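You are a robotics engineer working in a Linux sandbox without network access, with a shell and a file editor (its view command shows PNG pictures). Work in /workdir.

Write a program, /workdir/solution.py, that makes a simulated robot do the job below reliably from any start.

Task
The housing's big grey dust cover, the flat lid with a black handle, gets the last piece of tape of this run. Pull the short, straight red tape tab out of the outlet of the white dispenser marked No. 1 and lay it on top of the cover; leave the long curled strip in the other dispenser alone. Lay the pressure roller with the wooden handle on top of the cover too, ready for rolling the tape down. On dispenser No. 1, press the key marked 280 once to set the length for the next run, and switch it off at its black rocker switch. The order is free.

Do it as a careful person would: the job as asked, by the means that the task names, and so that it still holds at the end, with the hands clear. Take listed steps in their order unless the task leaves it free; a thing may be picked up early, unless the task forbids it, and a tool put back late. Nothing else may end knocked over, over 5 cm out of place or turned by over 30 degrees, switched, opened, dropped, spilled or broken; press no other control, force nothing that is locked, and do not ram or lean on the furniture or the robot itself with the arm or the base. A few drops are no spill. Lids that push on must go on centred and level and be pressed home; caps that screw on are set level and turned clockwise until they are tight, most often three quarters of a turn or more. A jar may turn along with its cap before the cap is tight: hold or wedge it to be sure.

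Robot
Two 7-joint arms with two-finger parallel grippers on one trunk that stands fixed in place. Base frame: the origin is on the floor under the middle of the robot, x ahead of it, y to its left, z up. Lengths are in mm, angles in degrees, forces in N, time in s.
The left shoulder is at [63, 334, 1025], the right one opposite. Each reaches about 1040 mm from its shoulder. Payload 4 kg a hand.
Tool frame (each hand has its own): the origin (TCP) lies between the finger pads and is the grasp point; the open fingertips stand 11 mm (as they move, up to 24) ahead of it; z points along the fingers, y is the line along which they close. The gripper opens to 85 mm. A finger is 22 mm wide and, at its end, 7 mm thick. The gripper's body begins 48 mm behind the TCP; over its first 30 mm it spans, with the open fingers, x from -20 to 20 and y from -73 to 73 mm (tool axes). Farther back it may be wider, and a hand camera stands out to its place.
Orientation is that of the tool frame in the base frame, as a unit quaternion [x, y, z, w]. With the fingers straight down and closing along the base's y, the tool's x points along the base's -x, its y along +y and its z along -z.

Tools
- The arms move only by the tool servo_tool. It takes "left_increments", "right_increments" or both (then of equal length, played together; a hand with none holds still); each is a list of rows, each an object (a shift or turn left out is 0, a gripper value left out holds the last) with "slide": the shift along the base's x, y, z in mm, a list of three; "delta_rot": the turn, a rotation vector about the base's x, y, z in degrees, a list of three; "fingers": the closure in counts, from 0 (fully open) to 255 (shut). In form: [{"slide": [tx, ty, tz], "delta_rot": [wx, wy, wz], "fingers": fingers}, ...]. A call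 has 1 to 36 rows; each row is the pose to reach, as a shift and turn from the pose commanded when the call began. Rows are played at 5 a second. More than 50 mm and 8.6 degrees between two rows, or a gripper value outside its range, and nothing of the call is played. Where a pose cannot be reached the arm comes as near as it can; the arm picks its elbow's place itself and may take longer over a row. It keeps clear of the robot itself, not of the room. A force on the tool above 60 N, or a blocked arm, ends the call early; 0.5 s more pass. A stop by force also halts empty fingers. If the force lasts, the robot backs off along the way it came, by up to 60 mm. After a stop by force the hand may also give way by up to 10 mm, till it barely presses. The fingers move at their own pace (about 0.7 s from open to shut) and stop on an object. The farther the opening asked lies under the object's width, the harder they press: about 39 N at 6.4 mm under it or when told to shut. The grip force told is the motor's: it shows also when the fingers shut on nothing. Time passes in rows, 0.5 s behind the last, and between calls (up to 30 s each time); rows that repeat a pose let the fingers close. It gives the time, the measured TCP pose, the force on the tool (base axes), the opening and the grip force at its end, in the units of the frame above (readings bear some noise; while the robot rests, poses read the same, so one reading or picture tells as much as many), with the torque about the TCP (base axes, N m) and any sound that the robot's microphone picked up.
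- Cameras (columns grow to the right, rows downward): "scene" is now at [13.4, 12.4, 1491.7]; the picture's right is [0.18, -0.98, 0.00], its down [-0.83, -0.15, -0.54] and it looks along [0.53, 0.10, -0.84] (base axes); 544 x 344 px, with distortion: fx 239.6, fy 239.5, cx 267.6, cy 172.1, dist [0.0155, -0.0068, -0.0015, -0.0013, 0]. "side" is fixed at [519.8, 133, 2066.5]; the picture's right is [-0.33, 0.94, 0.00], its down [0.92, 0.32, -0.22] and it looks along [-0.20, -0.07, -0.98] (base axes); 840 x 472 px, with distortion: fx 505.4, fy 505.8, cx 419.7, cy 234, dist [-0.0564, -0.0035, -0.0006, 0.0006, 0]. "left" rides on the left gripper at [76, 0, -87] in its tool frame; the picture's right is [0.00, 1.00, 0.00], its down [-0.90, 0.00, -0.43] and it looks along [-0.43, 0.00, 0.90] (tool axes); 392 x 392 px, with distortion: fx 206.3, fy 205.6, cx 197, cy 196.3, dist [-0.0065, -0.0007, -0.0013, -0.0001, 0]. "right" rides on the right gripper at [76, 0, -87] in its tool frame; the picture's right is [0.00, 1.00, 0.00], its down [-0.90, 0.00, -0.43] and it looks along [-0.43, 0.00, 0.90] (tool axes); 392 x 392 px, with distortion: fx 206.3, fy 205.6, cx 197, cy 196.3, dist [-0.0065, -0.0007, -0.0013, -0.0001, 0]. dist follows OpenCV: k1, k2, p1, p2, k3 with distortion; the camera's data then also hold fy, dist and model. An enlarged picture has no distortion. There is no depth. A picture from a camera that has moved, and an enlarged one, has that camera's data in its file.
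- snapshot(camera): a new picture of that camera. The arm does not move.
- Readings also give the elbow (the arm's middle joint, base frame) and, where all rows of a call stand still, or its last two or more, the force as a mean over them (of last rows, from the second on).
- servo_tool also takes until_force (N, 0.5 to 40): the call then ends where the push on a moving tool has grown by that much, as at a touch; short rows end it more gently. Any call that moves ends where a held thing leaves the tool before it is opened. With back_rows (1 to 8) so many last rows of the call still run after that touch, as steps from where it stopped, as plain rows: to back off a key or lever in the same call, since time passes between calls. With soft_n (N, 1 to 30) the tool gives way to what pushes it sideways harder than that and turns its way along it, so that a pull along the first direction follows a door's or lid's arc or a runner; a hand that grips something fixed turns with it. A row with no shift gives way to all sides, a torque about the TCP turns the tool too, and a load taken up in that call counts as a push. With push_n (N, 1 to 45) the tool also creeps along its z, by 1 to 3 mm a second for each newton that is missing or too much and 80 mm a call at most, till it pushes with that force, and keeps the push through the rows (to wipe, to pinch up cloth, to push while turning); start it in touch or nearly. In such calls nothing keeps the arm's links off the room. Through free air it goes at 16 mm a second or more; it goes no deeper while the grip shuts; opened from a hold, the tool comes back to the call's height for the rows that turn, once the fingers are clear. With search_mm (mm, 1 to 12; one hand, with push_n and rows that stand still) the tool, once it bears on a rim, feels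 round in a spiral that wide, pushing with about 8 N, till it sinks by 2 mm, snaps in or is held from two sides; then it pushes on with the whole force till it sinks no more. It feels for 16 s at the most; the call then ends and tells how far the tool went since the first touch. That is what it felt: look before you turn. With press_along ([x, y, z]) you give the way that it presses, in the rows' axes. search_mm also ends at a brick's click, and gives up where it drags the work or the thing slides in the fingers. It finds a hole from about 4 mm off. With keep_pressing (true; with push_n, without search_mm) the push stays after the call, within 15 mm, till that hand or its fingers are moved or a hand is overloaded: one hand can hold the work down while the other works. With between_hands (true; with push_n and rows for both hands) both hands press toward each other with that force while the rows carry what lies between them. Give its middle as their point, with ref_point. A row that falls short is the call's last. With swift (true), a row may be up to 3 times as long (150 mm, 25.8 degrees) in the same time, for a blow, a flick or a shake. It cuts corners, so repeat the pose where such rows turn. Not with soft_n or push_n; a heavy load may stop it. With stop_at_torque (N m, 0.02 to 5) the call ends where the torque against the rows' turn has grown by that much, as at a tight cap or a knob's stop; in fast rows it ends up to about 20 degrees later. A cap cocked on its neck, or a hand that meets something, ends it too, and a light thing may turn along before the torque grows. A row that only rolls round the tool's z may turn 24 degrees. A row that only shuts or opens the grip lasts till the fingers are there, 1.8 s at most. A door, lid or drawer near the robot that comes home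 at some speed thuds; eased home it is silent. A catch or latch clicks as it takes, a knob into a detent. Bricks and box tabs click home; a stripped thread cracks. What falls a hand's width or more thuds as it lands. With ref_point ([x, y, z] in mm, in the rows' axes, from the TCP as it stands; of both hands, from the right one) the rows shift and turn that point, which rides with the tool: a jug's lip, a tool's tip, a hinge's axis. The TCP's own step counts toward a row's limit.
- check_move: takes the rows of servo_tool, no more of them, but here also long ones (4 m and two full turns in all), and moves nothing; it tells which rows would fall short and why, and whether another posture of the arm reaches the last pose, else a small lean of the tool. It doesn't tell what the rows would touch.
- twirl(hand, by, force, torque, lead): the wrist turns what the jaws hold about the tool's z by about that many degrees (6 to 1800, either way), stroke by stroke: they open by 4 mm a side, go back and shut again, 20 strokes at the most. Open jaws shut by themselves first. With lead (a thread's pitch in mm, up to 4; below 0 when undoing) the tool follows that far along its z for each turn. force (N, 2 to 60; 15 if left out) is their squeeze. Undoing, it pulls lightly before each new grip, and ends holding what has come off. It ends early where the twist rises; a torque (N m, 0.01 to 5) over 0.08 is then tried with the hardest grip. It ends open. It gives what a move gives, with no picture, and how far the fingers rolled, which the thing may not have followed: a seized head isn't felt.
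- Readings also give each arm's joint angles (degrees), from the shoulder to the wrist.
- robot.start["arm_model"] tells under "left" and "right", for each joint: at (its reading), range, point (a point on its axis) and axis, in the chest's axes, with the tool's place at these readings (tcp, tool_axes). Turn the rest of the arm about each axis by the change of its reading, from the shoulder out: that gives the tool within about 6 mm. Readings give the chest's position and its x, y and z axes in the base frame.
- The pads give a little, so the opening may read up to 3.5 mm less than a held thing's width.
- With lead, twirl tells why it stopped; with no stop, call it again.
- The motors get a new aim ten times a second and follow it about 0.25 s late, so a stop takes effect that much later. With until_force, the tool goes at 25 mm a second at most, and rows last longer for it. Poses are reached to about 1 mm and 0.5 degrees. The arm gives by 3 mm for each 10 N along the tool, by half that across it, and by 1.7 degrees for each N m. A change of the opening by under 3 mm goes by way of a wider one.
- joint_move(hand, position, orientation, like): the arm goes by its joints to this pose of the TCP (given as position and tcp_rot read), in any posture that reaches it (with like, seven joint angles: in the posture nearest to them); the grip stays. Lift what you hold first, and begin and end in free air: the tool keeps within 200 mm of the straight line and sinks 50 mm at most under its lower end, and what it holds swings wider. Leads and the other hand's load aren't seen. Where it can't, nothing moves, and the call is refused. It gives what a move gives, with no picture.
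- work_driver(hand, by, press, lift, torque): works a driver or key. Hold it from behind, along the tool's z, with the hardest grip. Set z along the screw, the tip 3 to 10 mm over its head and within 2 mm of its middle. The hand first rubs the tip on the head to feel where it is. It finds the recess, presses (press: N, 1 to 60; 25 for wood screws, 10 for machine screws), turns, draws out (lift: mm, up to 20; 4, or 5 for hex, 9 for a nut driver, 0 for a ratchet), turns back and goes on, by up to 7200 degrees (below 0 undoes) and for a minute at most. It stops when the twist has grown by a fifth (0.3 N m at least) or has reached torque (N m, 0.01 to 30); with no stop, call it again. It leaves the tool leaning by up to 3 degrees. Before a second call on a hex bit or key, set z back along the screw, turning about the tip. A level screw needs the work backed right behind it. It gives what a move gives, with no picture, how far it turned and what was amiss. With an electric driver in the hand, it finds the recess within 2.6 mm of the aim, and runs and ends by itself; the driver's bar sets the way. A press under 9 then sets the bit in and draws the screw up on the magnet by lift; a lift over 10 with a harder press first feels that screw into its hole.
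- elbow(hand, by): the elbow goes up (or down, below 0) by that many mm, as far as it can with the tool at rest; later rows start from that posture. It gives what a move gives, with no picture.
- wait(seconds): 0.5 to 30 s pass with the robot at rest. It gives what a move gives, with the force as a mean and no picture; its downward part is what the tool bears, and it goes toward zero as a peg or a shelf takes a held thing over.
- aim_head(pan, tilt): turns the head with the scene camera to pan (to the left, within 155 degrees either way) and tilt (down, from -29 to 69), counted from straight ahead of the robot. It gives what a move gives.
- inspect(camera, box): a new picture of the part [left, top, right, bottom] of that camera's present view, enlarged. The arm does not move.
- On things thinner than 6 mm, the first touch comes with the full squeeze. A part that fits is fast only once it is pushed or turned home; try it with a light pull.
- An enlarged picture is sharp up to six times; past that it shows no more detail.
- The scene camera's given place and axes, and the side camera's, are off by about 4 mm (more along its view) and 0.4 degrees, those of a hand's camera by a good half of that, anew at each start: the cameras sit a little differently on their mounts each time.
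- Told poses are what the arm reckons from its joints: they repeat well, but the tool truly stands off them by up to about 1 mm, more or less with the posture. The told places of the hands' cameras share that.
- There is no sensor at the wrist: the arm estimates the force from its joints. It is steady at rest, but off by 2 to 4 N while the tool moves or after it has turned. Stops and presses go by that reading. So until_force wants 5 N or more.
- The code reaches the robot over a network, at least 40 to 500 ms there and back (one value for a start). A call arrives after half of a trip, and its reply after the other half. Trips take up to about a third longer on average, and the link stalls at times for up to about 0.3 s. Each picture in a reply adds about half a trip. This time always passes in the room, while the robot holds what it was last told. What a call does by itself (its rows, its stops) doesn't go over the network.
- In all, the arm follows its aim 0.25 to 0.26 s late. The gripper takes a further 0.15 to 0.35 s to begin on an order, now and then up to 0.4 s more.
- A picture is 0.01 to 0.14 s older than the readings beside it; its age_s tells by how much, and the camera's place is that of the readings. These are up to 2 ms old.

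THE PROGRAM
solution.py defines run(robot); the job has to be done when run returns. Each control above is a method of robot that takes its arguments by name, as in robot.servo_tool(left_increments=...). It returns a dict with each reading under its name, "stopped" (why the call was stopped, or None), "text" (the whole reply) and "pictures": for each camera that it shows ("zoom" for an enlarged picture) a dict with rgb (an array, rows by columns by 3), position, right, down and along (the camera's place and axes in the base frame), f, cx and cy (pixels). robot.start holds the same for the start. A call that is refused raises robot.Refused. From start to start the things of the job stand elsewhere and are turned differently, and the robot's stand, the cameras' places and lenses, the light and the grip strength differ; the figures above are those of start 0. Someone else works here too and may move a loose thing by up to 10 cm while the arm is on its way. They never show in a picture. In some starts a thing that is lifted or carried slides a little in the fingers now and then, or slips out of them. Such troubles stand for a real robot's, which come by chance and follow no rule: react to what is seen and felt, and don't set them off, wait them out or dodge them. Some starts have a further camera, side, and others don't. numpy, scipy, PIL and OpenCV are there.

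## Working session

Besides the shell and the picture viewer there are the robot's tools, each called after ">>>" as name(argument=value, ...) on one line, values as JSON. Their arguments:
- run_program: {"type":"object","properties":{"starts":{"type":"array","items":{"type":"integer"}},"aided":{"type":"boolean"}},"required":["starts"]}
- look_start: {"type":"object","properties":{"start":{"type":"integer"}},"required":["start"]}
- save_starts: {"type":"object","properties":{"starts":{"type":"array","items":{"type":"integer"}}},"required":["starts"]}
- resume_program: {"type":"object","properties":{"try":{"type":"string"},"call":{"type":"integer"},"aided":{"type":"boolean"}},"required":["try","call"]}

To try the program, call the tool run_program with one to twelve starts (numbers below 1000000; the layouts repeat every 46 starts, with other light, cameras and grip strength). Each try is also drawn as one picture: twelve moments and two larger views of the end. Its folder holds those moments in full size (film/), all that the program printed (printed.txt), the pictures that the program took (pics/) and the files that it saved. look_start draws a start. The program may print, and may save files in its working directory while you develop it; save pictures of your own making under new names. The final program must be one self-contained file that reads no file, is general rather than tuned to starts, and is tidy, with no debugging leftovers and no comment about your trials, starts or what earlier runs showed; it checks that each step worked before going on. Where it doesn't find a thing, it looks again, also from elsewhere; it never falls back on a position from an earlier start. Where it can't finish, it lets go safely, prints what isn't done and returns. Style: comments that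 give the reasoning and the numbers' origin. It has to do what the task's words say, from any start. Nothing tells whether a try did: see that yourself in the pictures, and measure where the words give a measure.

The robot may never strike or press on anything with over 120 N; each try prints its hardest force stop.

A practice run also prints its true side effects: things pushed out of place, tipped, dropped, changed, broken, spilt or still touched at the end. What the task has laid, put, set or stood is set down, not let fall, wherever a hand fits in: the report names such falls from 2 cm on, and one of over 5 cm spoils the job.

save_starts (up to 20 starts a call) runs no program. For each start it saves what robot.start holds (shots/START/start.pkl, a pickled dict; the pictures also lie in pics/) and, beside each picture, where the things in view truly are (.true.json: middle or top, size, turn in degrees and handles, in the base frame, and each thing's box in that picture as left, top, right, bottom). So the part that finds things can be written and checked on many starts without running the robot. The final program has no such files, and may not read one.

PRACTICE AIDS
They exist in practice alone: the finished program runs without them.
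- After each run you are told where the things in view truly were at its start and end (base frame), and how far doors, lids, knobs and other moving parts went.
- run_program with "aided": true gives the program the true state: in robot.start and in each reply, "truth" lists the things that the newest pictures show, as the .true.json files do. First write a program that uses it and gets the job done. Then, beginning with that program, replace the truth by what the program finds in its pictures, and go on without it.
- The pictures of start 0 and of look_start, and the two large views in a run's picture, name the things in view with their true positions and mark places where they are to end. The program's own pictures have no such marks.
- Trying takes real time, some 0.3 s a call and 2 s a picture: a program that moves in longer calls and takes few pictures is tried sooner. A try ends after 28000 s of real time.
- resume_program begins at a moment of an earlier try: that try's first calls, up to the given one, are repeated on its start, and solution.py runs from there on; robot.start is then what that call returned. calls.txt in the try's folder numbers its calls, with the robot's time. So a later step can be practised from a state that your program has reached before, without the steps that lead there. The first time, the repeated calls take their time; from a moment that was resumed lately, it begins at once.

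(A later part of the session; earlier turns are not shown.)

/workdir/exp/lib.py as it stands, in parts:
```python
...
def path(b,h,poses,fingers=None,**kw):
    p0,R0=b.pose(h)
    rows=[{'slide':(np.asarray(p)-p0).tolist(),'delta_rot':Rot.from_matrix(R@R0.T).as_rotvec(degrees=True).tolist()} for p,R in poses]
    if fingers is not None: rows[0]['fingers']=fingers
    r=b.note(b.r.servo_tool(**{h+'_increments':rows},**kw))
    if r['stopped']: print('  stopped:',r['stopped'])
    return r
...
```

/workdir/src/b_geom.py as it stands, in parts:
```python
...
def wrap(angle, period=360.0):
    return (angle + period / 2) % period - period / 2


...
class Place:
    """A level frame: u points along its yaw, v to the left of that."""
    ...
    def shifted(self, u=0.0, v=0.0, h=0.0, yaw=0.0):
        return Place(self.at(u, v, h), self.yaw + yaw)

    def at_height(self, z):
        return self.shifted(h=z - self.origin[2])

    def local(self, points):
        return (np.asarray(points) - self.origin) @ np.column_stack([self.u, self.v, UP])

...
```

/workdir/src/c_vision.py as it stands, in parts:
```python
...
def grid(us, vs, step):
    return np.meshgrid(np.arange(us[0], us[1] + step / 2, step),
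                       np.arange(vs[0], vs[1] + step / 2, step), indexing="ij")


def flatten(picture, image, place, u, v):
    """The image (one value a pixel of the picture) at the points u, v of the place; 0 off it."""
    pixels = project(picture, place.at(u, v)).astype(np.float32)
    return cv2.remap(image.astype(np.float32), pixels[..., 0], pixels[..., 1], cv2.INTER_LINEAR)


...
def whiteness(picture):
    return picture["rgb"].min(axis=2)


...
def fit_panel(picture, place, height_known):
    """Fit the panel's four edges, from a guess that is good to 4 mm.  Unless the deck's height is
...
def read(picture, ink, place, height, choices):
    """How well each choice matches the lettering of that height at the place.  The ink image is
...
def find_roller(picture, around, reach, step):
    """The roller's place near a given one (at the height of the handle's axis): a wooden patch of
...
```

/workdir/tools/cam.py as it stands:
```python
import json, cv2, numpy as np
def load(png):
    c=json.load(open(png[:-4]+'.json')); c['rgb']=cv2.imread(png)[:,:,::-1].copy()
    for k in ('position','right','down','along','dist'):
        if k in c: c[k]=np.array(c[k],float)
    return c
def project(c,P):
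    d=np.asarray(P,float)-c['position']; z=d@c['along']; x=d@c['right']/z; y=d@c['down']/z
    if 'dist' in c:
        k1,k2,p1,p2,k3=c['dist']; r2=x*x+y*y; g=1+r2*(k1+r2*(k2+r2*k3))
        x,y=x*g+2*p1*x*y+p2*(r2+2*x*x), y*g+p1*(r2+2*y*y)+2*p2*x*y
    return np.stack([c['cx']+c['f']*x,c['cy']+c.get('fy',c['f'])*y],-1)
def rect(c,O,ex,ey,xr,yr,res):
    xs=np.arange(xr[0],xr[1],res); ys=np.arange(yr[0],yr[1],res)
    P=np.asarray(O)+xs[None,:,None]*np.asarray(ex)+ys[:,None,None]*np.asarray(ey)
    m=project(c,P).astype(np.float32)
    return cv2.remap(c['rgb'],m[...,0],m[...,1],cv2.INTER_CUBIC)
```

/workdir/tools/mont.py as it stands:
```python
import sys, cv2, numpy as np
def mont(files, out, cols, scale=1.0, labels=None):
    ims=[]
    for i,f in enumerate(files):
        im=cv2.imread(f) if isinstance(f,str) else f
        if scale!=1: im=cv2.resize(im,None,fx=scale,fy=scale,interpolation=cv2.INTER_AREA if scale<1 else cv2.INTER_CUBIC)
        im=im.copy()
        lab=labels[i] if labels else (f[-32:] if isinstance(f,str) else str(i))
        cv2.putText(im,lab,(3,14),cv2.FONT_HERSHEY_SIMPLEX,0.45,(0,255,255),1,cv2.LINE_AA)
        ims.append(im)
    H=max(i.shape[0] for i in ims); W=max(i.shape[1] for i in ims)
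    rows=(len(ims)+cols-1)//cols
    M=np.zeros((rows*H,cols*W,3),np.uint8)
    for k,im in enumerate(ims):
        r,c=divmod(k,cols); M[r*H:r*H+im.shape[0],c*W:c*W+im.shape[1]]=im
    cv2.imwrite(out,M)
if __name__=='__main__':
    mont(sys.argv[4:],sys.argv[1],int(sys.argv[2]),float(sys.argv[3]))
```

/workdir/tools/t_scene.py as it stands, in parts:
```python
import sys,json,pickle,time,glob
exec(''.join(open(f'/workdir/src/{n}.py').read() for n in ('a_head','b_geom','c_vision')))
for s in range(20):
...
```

View /workdir/tmp/m.png

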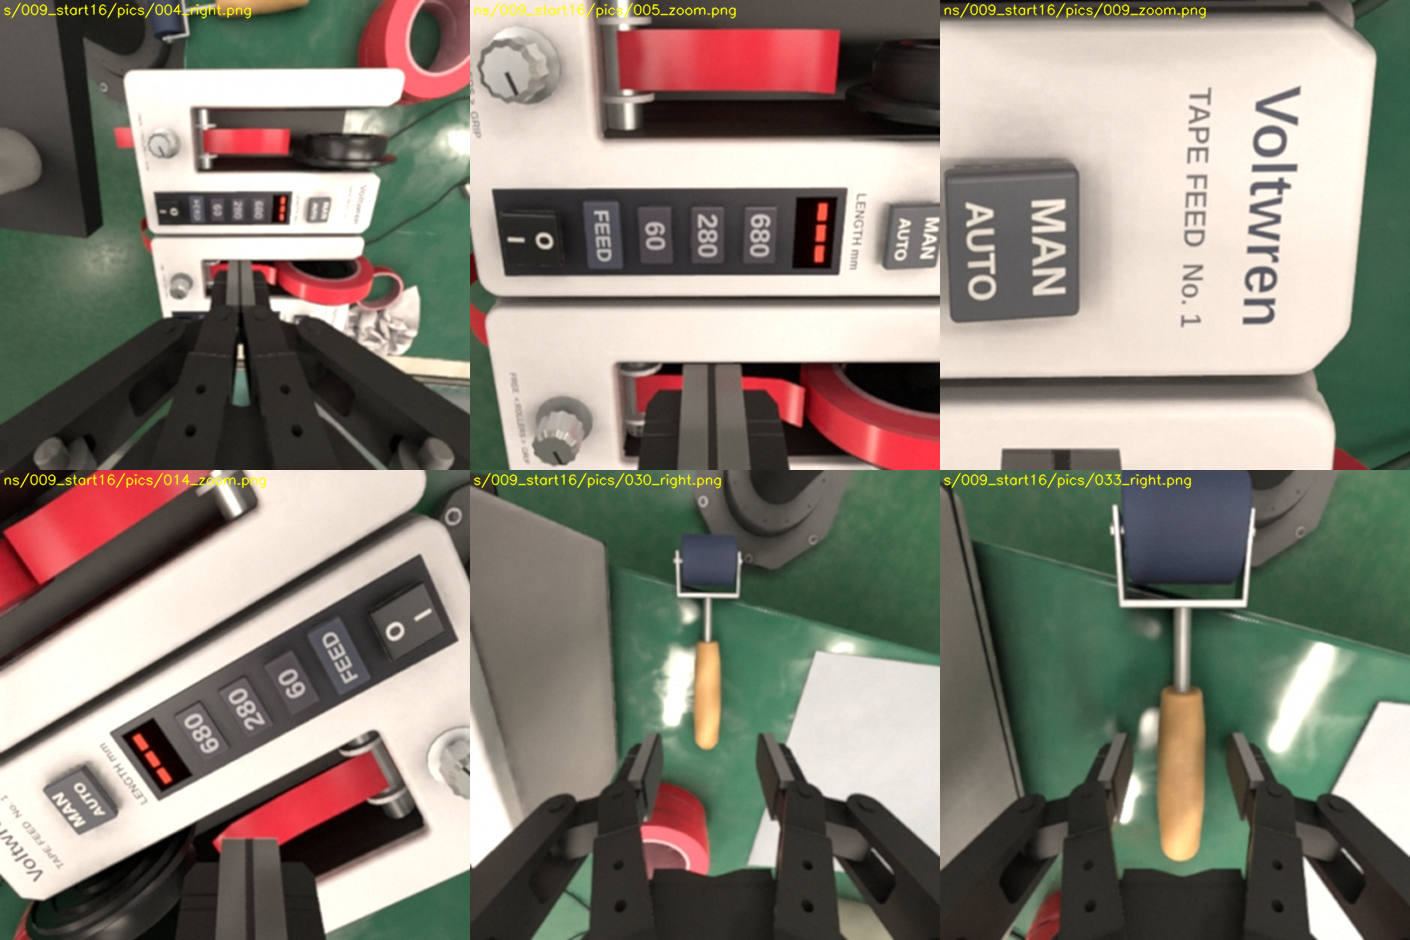

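View /workdir/start0/pics/000_scene.png

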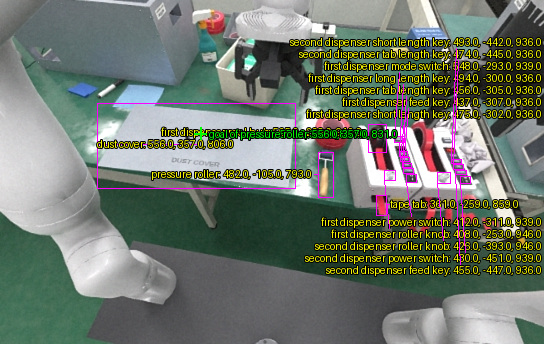

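```bash
cd /workdir && cat runs/009_start16/printed.txt | cut -c1-330; cat runs/009_start16/pics/005_zoom.json; echo; cat runs/009_start16/pics/004_right.json; echo; python3 -c "
import json,glob
for f in glob.glob('shots/16/pics/*scene*.true.json'):
    for t in json.load(open(f))['things']:
        if 'short length' in t['name'] or 'roller'==t['name'][-6:] or 'tab'==t['name'][-3:] or 'power' in t['name']: print(json.dumps(t)[:420])
"
```

```text
 t 3.3 right [425.1, -301.3, 1066.2] [0.659, 0.752, -0.001, -0.002] F [-3.4, 0.4, 2.1] gap 0.0 gf 23.4 q [-36.0, 13.4, -50.2, 92.7, 10.3, 79.0, 82.1]
 t 11.2 right [424.4, -301.4, 1065.8] [-0.556, 0.831, -0.001, 0.0] F [1.8, -0.9, -0.2] gap 0.0 gf 23.2 q [-37.3, 62.1, -123.1, 92.9, 56.4, 117.4, 175.2]
 t 12.5 right [423.3, -300.5, 1062.8] [-0.564, 0.826, -0.001, 0.0] F [2.0, -1.4, 0.3] gap 0.0 gf 23.3 q [-37.3, 62.4, -123.2, 93.6, 56.4, 117.2, 175.6]
None
 t 15.8 right [422.9, -300.8, 1044.6] [-0.563, 0.827, -0.001, 0.0] F [0.8, -1.9, -0.7] gap 0.0 gf 23.3 q [-37.6, 64.0, -122.3, 96.3, 57.3, 115.5, 174.7]
clock: 15.8
left_position: [367.1, 83.2, 1169.3]
left_tcp_rot: [0.0, 1.0, 0.0, 0.0]
left_contact_force: [0.5, 0.4, 0.1]
left_wrist_torque: [-0.03, 0.07, -0.03]
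left_finger_gap: 85.0
left_grip_force: 0
 t 17.9 right [418.8, -299.8, 1034.2] [-0.593, 0.805, -0.002, 0.003] F [0.7, -1.3, -0.6] gap 0.0 gf 23.6 q [-36.4, 66.9, -124.7, 98.8, 58.7, 117.2, 175.5]
None
 t 21.6 right [418.8, -299.2, 1013.2] [-0.593, 0.805, -0.001, 0.002] F [-1.2, 0.3, 0.1] gap 0.0 gf 23.7 q [-37.2, 68.1, -122.7, 101.5, 59.6, 114.6, 175.2]
clock: 21.6
left_position: [367.1, 83.2, 1169.3]
left_tcp_rot: [0.0, 1.0, 0.0, 0.0]
left_contact_force: [0.0, 0.6, 0.0]
left_wrist_torque: [-0.16, -0.2, 0.09]
left_finger_gap: 85.0
left_grip_force: 0.
 t 32.2 right [409.4, -106.9, 806.1] [-0.122, 0.993, 0.001, 0.0] F [-0.7, -0.4, 1.7] gap 49.9 gf 0.1 q [-9.8, 63.3, -76.6, 109.6, 67.9, 69.7, 101.4]
 t 33.9 right [409.5, -106.9, 806.2] [-0.122, 0.993, 0.001, 0.0] F [-0.6, -0.7, 1.4] gap 23.8 gf 28.8 q [-9.8, 63.3, -76.6, 109.7, 67.9, 69.6, 101.3]
 t 35.6 right [410.2, -106.8, 826.5] [-0.122, 0.993, 0.001, 0.001] F [1.1, -0.5, -1.4] gap 23.8 gf 28.8 q [-10.5, 61.4, -78.3, 108.7, 65.4, 71.1, 102.9]
{'name': 'pressure roller', 'centre': [395.0, -110.0, 809.0], 'size': [172.0, 49.0, 26.0], 'yaw': -167.0, 'tilt': 6, 'foot_top_z': [786.0, 831.0]}
 t 38.4 right [478.6, 111.0, 825.3] [-0.122, 0.993, 0.0, 0.0] F [-0.8, -1.2, -3.2] gap 23.8 gf 29.1 q [20.8, 71.0, -72.2, 64.8, 65.2, 82.9, 112.9]
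{'name': 'pressure roller', 'centre': [465.0, 107.0, 808.0], 'size': [172.0, 49.0, 26.0], 'yaw': -167.0, 'tilt': 6, 'foot_top_z': [785.0, 830.0]}
  stopped: stopped in row 10 (right hand): the force on the tool changed by as much as was asked; the commanded pose now lies on the row's line, as far along as the tool got
 t 41.3 right [480.1, 111.2, 811.5] [-0.122, 0.993, 0.001, 0.0] F [0.0, 0.4, 1.0] gap 23.0 gf 28.2 q [20.8, 71.9, -71.4, 65.3, 65.6, 81.6, 112.7]
{'name': 'pressure roller', 'centre': [465.0, 108.0, 797.0], 'size': [172.0, 49.0, 26.0], 'yaw': -167.0, 'tilt': 3, 'foot_top_z': [781.0, 812.0]}
{"position": [414.8, -226.3, 1152.9], "right": [0.9912, 0.1321, -0.0037], "down": [0.1209, -0.8953, 0.4288], "along": [0.0533, -0.4254, -0.9034], "f": 526.2, "cx": 194.6, "cy": 251.5, "age_s": 0.041}
{"position": [415.0, -226.2, 1152.8], "right": [0.9913, 0.1315, -0.004], "down": [0.1204, -0.8954, 0.4286], "along": [0.0527, -0.4253, -0.9035], "f": 206.3, "cx": 197.0, "cy": 196.3, "fy": 205.6, "dist": [-0.0065, -0.0007, -0.0013, -0.0001, 0], "model": "radial", "age_s": 0.045}
{"name": "tape tab", "centre": [311.0, -259.0, 859.0], "corners": [[342.0, -265.0, 860.0], [339.0, -245.0, 860.0], [280.0, -253.0, 856.0], [283.0, -273.0, 856.0]], "top_z": 860.0, "own_corners": [[280.0, -253.0, 856.0], [283.0, -273.0, 856.0], [342.0, -265.0, 860.0], [339.0, -245.0, 860.0]], "lies_open": 1.0, "box": [403, 256, 416, 281]}
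{"name": "pressure roller", "centre": [395.0, -110.0, 789.0], "size": [172.0, 49.0, 26.0], "yaw": -166.0, "tilt": 6, "foot_top_z": [766.0, 811.0], "box": [335, 206, 357, 265]}
{"name": "first dispenser short length key", "centre": [425.0, -302.0, 936.0], "handles": [[425.0, -302.0, 937.0]], "moves": "slides", "axis": [0.0, 0.0, -1.0], "now": -0.0, "shut_open": [0.0, 2.0], "box": [432, 212, 444, 218]}
{"name": "first dispenser power switch", "centre": [362.0, -311.0, 939.0], "handles": [[354.0, -312.0, 940.0]], "moves": "turns", "axis": [0.13, -0.99, 0.0], "pivot": [362.0, -311.0, 938.0], "now": 7.0, "shut_open": [-7.0, 7.0], "box": [441, 234, 453, 244]}
{"name": "second dispenser short length key", "centre": [443.0, -442.0, 936.0], "handles": [[443.0, -442.0, 937.0]], "moves": "slides", "axis": [0.0, 0.0, -1.0], "now": -0.0, "shut_open": [0.0, 2.0], "box": [495, 219, 506, 224]}
{"name": "second dispenser power switch", "centre": [380.0, -451.0, 939.0], "handles": [[372.0, -452.0, 940.0]], "moves": "turns", "axis": [0.13, -0.99, 0.0], "pivot": [380.0, -451.0, 938.0], "now": 7.0, "shut_open": [-7.0, 7.0], "box": [506, 241, 521, 251]}
```

```bash
cd /workdir && cat > tools/t_hand.py <<'EOF'
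import sys,json,pickle,time,glob
sys.path.insert(0,'/workdir/tools')
from cam import load
exec(''.join(open(f'/workdir/src/{n}.py').read() for n in ('a_head','b_geom','c_vision')))
D='/workdir/runs/009_start16/pics/'
k=Place([425,-302,934],7.6).shifted(-13)
e=lambda a,b: None if a is None else (b.local(a.origin).round(2).tolist(),round(wrap(a.yaw-b.yaw),2))
for n in ('004_right','005_zoom','013_right','014_zoom','027_zoom'):
    p=load(D+n+'.png')
    for known in (True,False):
        for g in (k,k.shifted(3,-3,yaw=1.5)):
            try:
                f=fit_panel(p,g,known); print(n,known,e(f,k))
            except Trouble as t: print(n,t)
    f=fit_panel(p,k,True)
    for u in LENGTH_KEYS_U:
        print('  key',u,{a:round(b,2) for a,b in read(p,whiteness(p),f.shifted(u,0,KEY_TOP),7.0,['60','280','680']).items()})
    print('  disp',{a:round(b,2) for a,b in read(p,p['rgb'][...,0],f.shifted(DISPLAY_U,0,0.5),9.0,['---','280','680','60']).items()})
p=load(D+'009_zoom.png')
f=fit_panel(load(D+'005_zoom.png'),k,True)
print('num',read(p,255-whiteness(p),f.shifted(*NUMBER_UV),3.3,['1','2']))
r=Place([395,-110,792],-166)
for n in ('030_right','033_right','035_right','037_right','040_right','045_right'):
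    p=load(D+n+'.png')
    print(n,e(find_roller(p,r,300,1.0),r))
p=load(D+'005_zoom.png')
u,v=grid((-80,80),(-30,30),0.1)
im=np.stack([flatten(p,p['rgb'][...,c],f.shifted(h=2),u,v) for c in (2,1,0)],-1)
im=im[::-1,::-1].astype(np.uint8).copy()
for uu in range(-80,81,10):
    y=int((80-uu)*10); cv2.line(im,(0,y),(40,y),(0,255,0),1); cv2.putText(im,str(uu),(42,y+4),0,0.5,(0,160,0),1)
cv2.imwrite('tmp/m.png',cv2.rotate(im,cv2.ROTATE_90_CLOCKWISE))
EOF
python3 tools/t_hand.py
```

```text
004_right True ([-0.27, 0.83, 0.0], np.float64(0.34))
004_right True ([-0.27, 0.84, 0.0], np.float64(0.33))
004_right False ([-0.38, 0.28, -1.61], np.float64(0.34))
004_right False ([-0.38, 0.28, -1.62], np.float64(0.33))
  key -6.0 {'60': 0.79, '280': 0.47, '680': 0.37}
  key 13.0 {'60': 0.55, '280': 0.67, '680': 0.61}
  key 32.0 {'60': 0.57, '280': 0.54, '680': 0.69}
  disp {'---': 0.79, '280': 0.29, '680': 0.37, '60': 0.27}
005_zoom True ([-0.1, 0.38, 0.0], np.float64(0.26))
005_zoom True ([-0.1, 0.38, 0.0], np.float64(0.26))
005_zoom False ([-0.12, 0.28, -0.31], np.float64(0.26))
005_zoom False ([-0.12, 0.28, -0.31], np.float64(0.26))
  key -6.0 {'60': 0.93, '280': 0.39, '680': 0.47}
  key 13.0 {'60': 0.51, '280': 0.88, '680': 0.76}
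  key 32.0 {'60': 0.51, '280': 0.69, '680': 0.89}
  disp {'---': 0.84, '280': 0.25, '680': 0.31, '60': 0.17}
013_right True ([-3.04, 0.63, 0.0], np.float64(0.04))
013_right the key panel isn't where it was expected
013_right False ([-2.86, 1.16, -1.76], np.float64(0.03))
013_right the key panel isn't where it was expected
  key -6.0 {'60': 0.79, '280': 0.46, '680': 0.37}
  key 13.0 {'60': 0.56, '280': 0.69, '680': 0.62}
  key 32.0 {'60': 0.56, '280': 0.55, '680': 0.68}
  disp {'---': 0.77, '280': 0.27, '680': 0.36, '60': 0.26}
014_zoom True ([-3.02, 1.04, 0.0], np.float64(0.14))
014_zoom the key panel isn't where it was expected
014_zoom False ([-2.93, 1.28, -0.79], np.float64(0.14))
014_zoom the key panel isn't where it was expected
  key -6.0 {'60': 0.93, '280': 0.44, '680': 0.42}
  key 13.0 {'60': 0.46, '280': 0.91, '680': 0.76}
  key 32.0 {'60': 0.47, '280': 0.71, '680': 0.91}
  disp {'---': 0.83, '280': 0.23, '680': 0.31, '60': 0.16}
027_zoom True ([-3.13, 0.89, 0.0], np.float64(0.12))
027_zoom the key panel isn't where it was expected
027_zoom False ([-3.02, 1.26, -0.95], np.float64(0.12))
027_zoom the key panel isn't where it was expected
  key -6.0 {'60': 0.93, '280': 0.47, '680': 0.41}
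  key 13.0 {'60': 0.45, '280': 0.89, '680': 0.76}
  key 32.0 {'60': 0.51, '280': 0.71, '680': 0.91}
  disp {'---': 0.84, '280': 0.23, '680': 0.31, '60': 0.18}
num {'1': 0.9380605220794678, '2': 0.44214457273483276}
030_right ([-34.99, -2.01, 0.0], np.float64(-0.26))
033_right ([-38.3, -2.02, 0.0], np.float64(-0.2))
035_right ([-38.42, -1.5, 0.0], np.float64(-0.62))
037_right None
040_right None
045_right ([-156.99, -195.53, 0.0], np.float64(-0.14))
```

View /workdir/tmp/m.png

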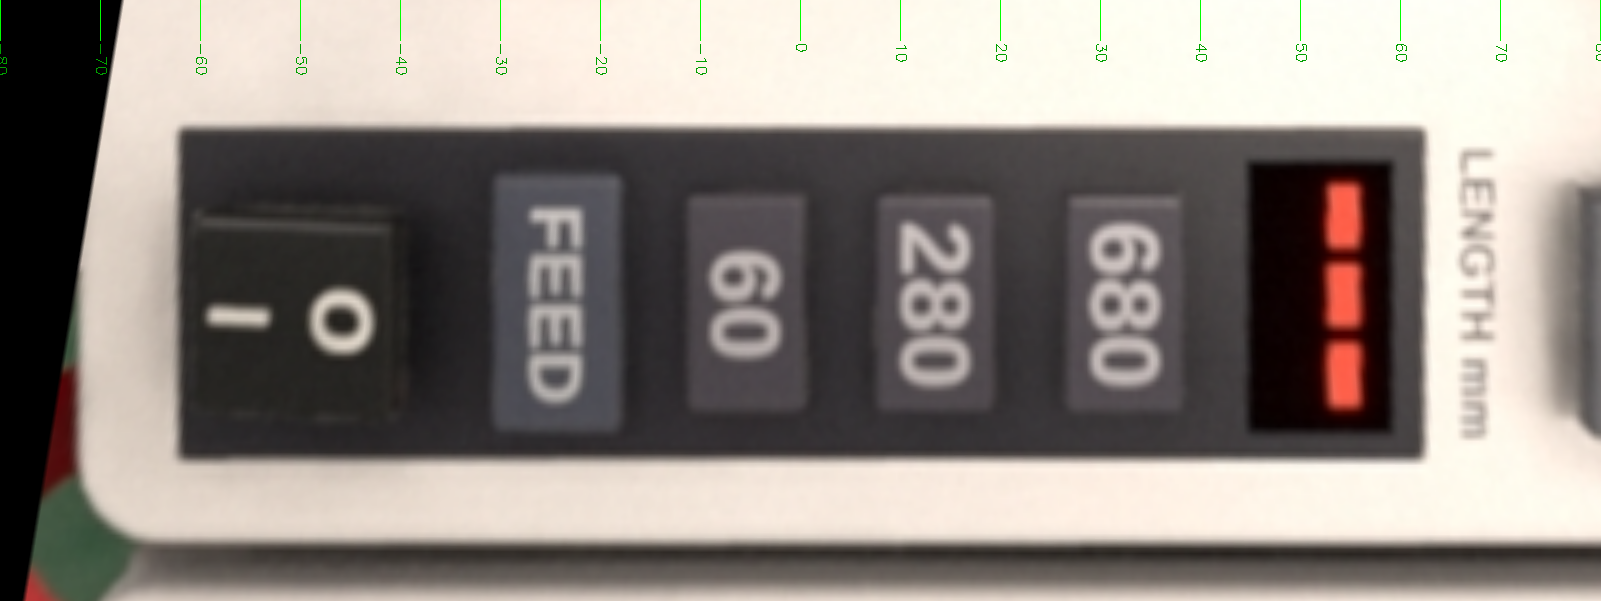

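```bash
cd /workdir && cat > tools/t_plan.py <<'EOF'
import sys,json,pickle,time,glob
sys.path.insert(0,'/workdir/tools')
from mont import mont
exec(''.join(open(f'/workdir/src/{n}.py').read() for n in ('a_head','b_geom','c_vision')))
ims=[];labs=[]
for s in range(20):
    d=pickle.load(open(f'/workdir/shots/{s}/start.pkl','rb')); P=d['pictures']; p=P.get('side',P['scene'])
    T={}
    for f in glob.glob(f'/workdir/shots/{s}/pics/*.true.json'):
        for t in json.load(open(f))['things']: T[t['name']]=t
    k=Place(T['first dispenser short length key']['centre'],7.6).shifted(-13)
    r=T['pressure roller']; c=T['dust cover']
    print(s,'disp',k.origin[:2].round(),'roller',k.local(r['centre'])[:2].round(),round(wrap(r['yaw']-7.6)),r['tilt'],'cover',k.local(c['centre'])[:2].round(),round(wrap(c['yaw']+90-7.6,180)), c['centre'][:2])
    u,v=grid((-180,360),(-20,560),1.7)
    im=np.stack([flatten(p,p['rgb'][...,ch],k.at_height(800),u,v) for ch in (2,1,0)],-1)[::-1,::-1].astype(np.uint8).copy()
    ims.append(im);labs.append(str(s)+(' side' if 'side' in P else ''))
mont(ims,'tmp/m.png',5,1,labs)
EOF
python3 tools/t_plan.py
```

```text
0 disp [ 462. -304.] roller [ 46. 194.] -8 0 cover [180. 642.] -5 [556.0, 357.0]
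1 disp [ 462. -204.] roller [ 37. 207.] 176 0 cover [187. 584.] -8 [570.0, 400.0]
2 disp [ 412. -254.] roller [ 46. 194.] -8 0 cover [193. 646.] -6 [518.0, 412.0]
3 disp [ 462. -304.] roller [ 46. 194.] -8 0 cover [151. 657.] -13 [525.0, 367.0]
4 disp [ 462. -254.] roller [ 46. 194.] -8 0 cover [167. 622.] -12 [545.0, 385.0]
5 disp [ 462. -254.] roller [ 46. 194.] -8 0 cover [158. 648.] -7 [533.0, 409.0]
6 disp [ 412. -304.] roller [ 46. 194.] -8 0 cover [163. 675.] -12 [484.0, 387.0]
7 disp [ 462. -304.] roller [ 46. 194.] -8 0 cover [177. 630.] -3 [554.0, 344.0]
8 disp [ 462. -254.] roller [ 46. 194.] -8 0 cover [155. 630.] -14 [532.0, 391.0]
9 disp [ 462. -254.] roller [ 36. 187.] -9 0 cover [187. 584.] -8 [570.0, 350.0]
10 disp [ 512. -254.] roller [ 46. 194.] -8 0 cover [172. 630.] -2 [599.0, 393.0]
11 disp [ 462. -304.] roller [ 46. 194.] -8 0 cover [165. 634.] -13 [542.0, 347.0]
12 disp [ 512. -204.] roller [ 46. 194.] -8 0 cover [158. 647.] -1 [583.0, 458.0]
13 disp [ 462. -204.] roller [ 13. 204.] 166 5 cover [187. 584.] -8 [570.0, 400.0]
14 disp [ 512. -254.] roller [ 14. 195.] 170 5 cover [187. 584.] -8 [620.0, 350.0]
15 disp [ 512. -304.] roller [ 46. 194.] -8 0 cover [188. 616.] -5 [617.0, 332.0]
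16 disp [ 412. -304.] roller [  9. 194.] -174 6 cover [153. 630.] -1 [480.0, 341.0]
17 disp [ 462. -254.] roller [ 39. 189.] 173 0 cover [187. 584.] -8 [570.0, 350.0]
18 disp [ 462. -204.] roller [ 46. 194.] -8 0 cover [208. 612.] -8 [587.0, 430.0]
19 disp [ 512. -254.] roller [ 35. 199.] -6 0 cover [187. 584.] -8 [620.0, 350.0]
```

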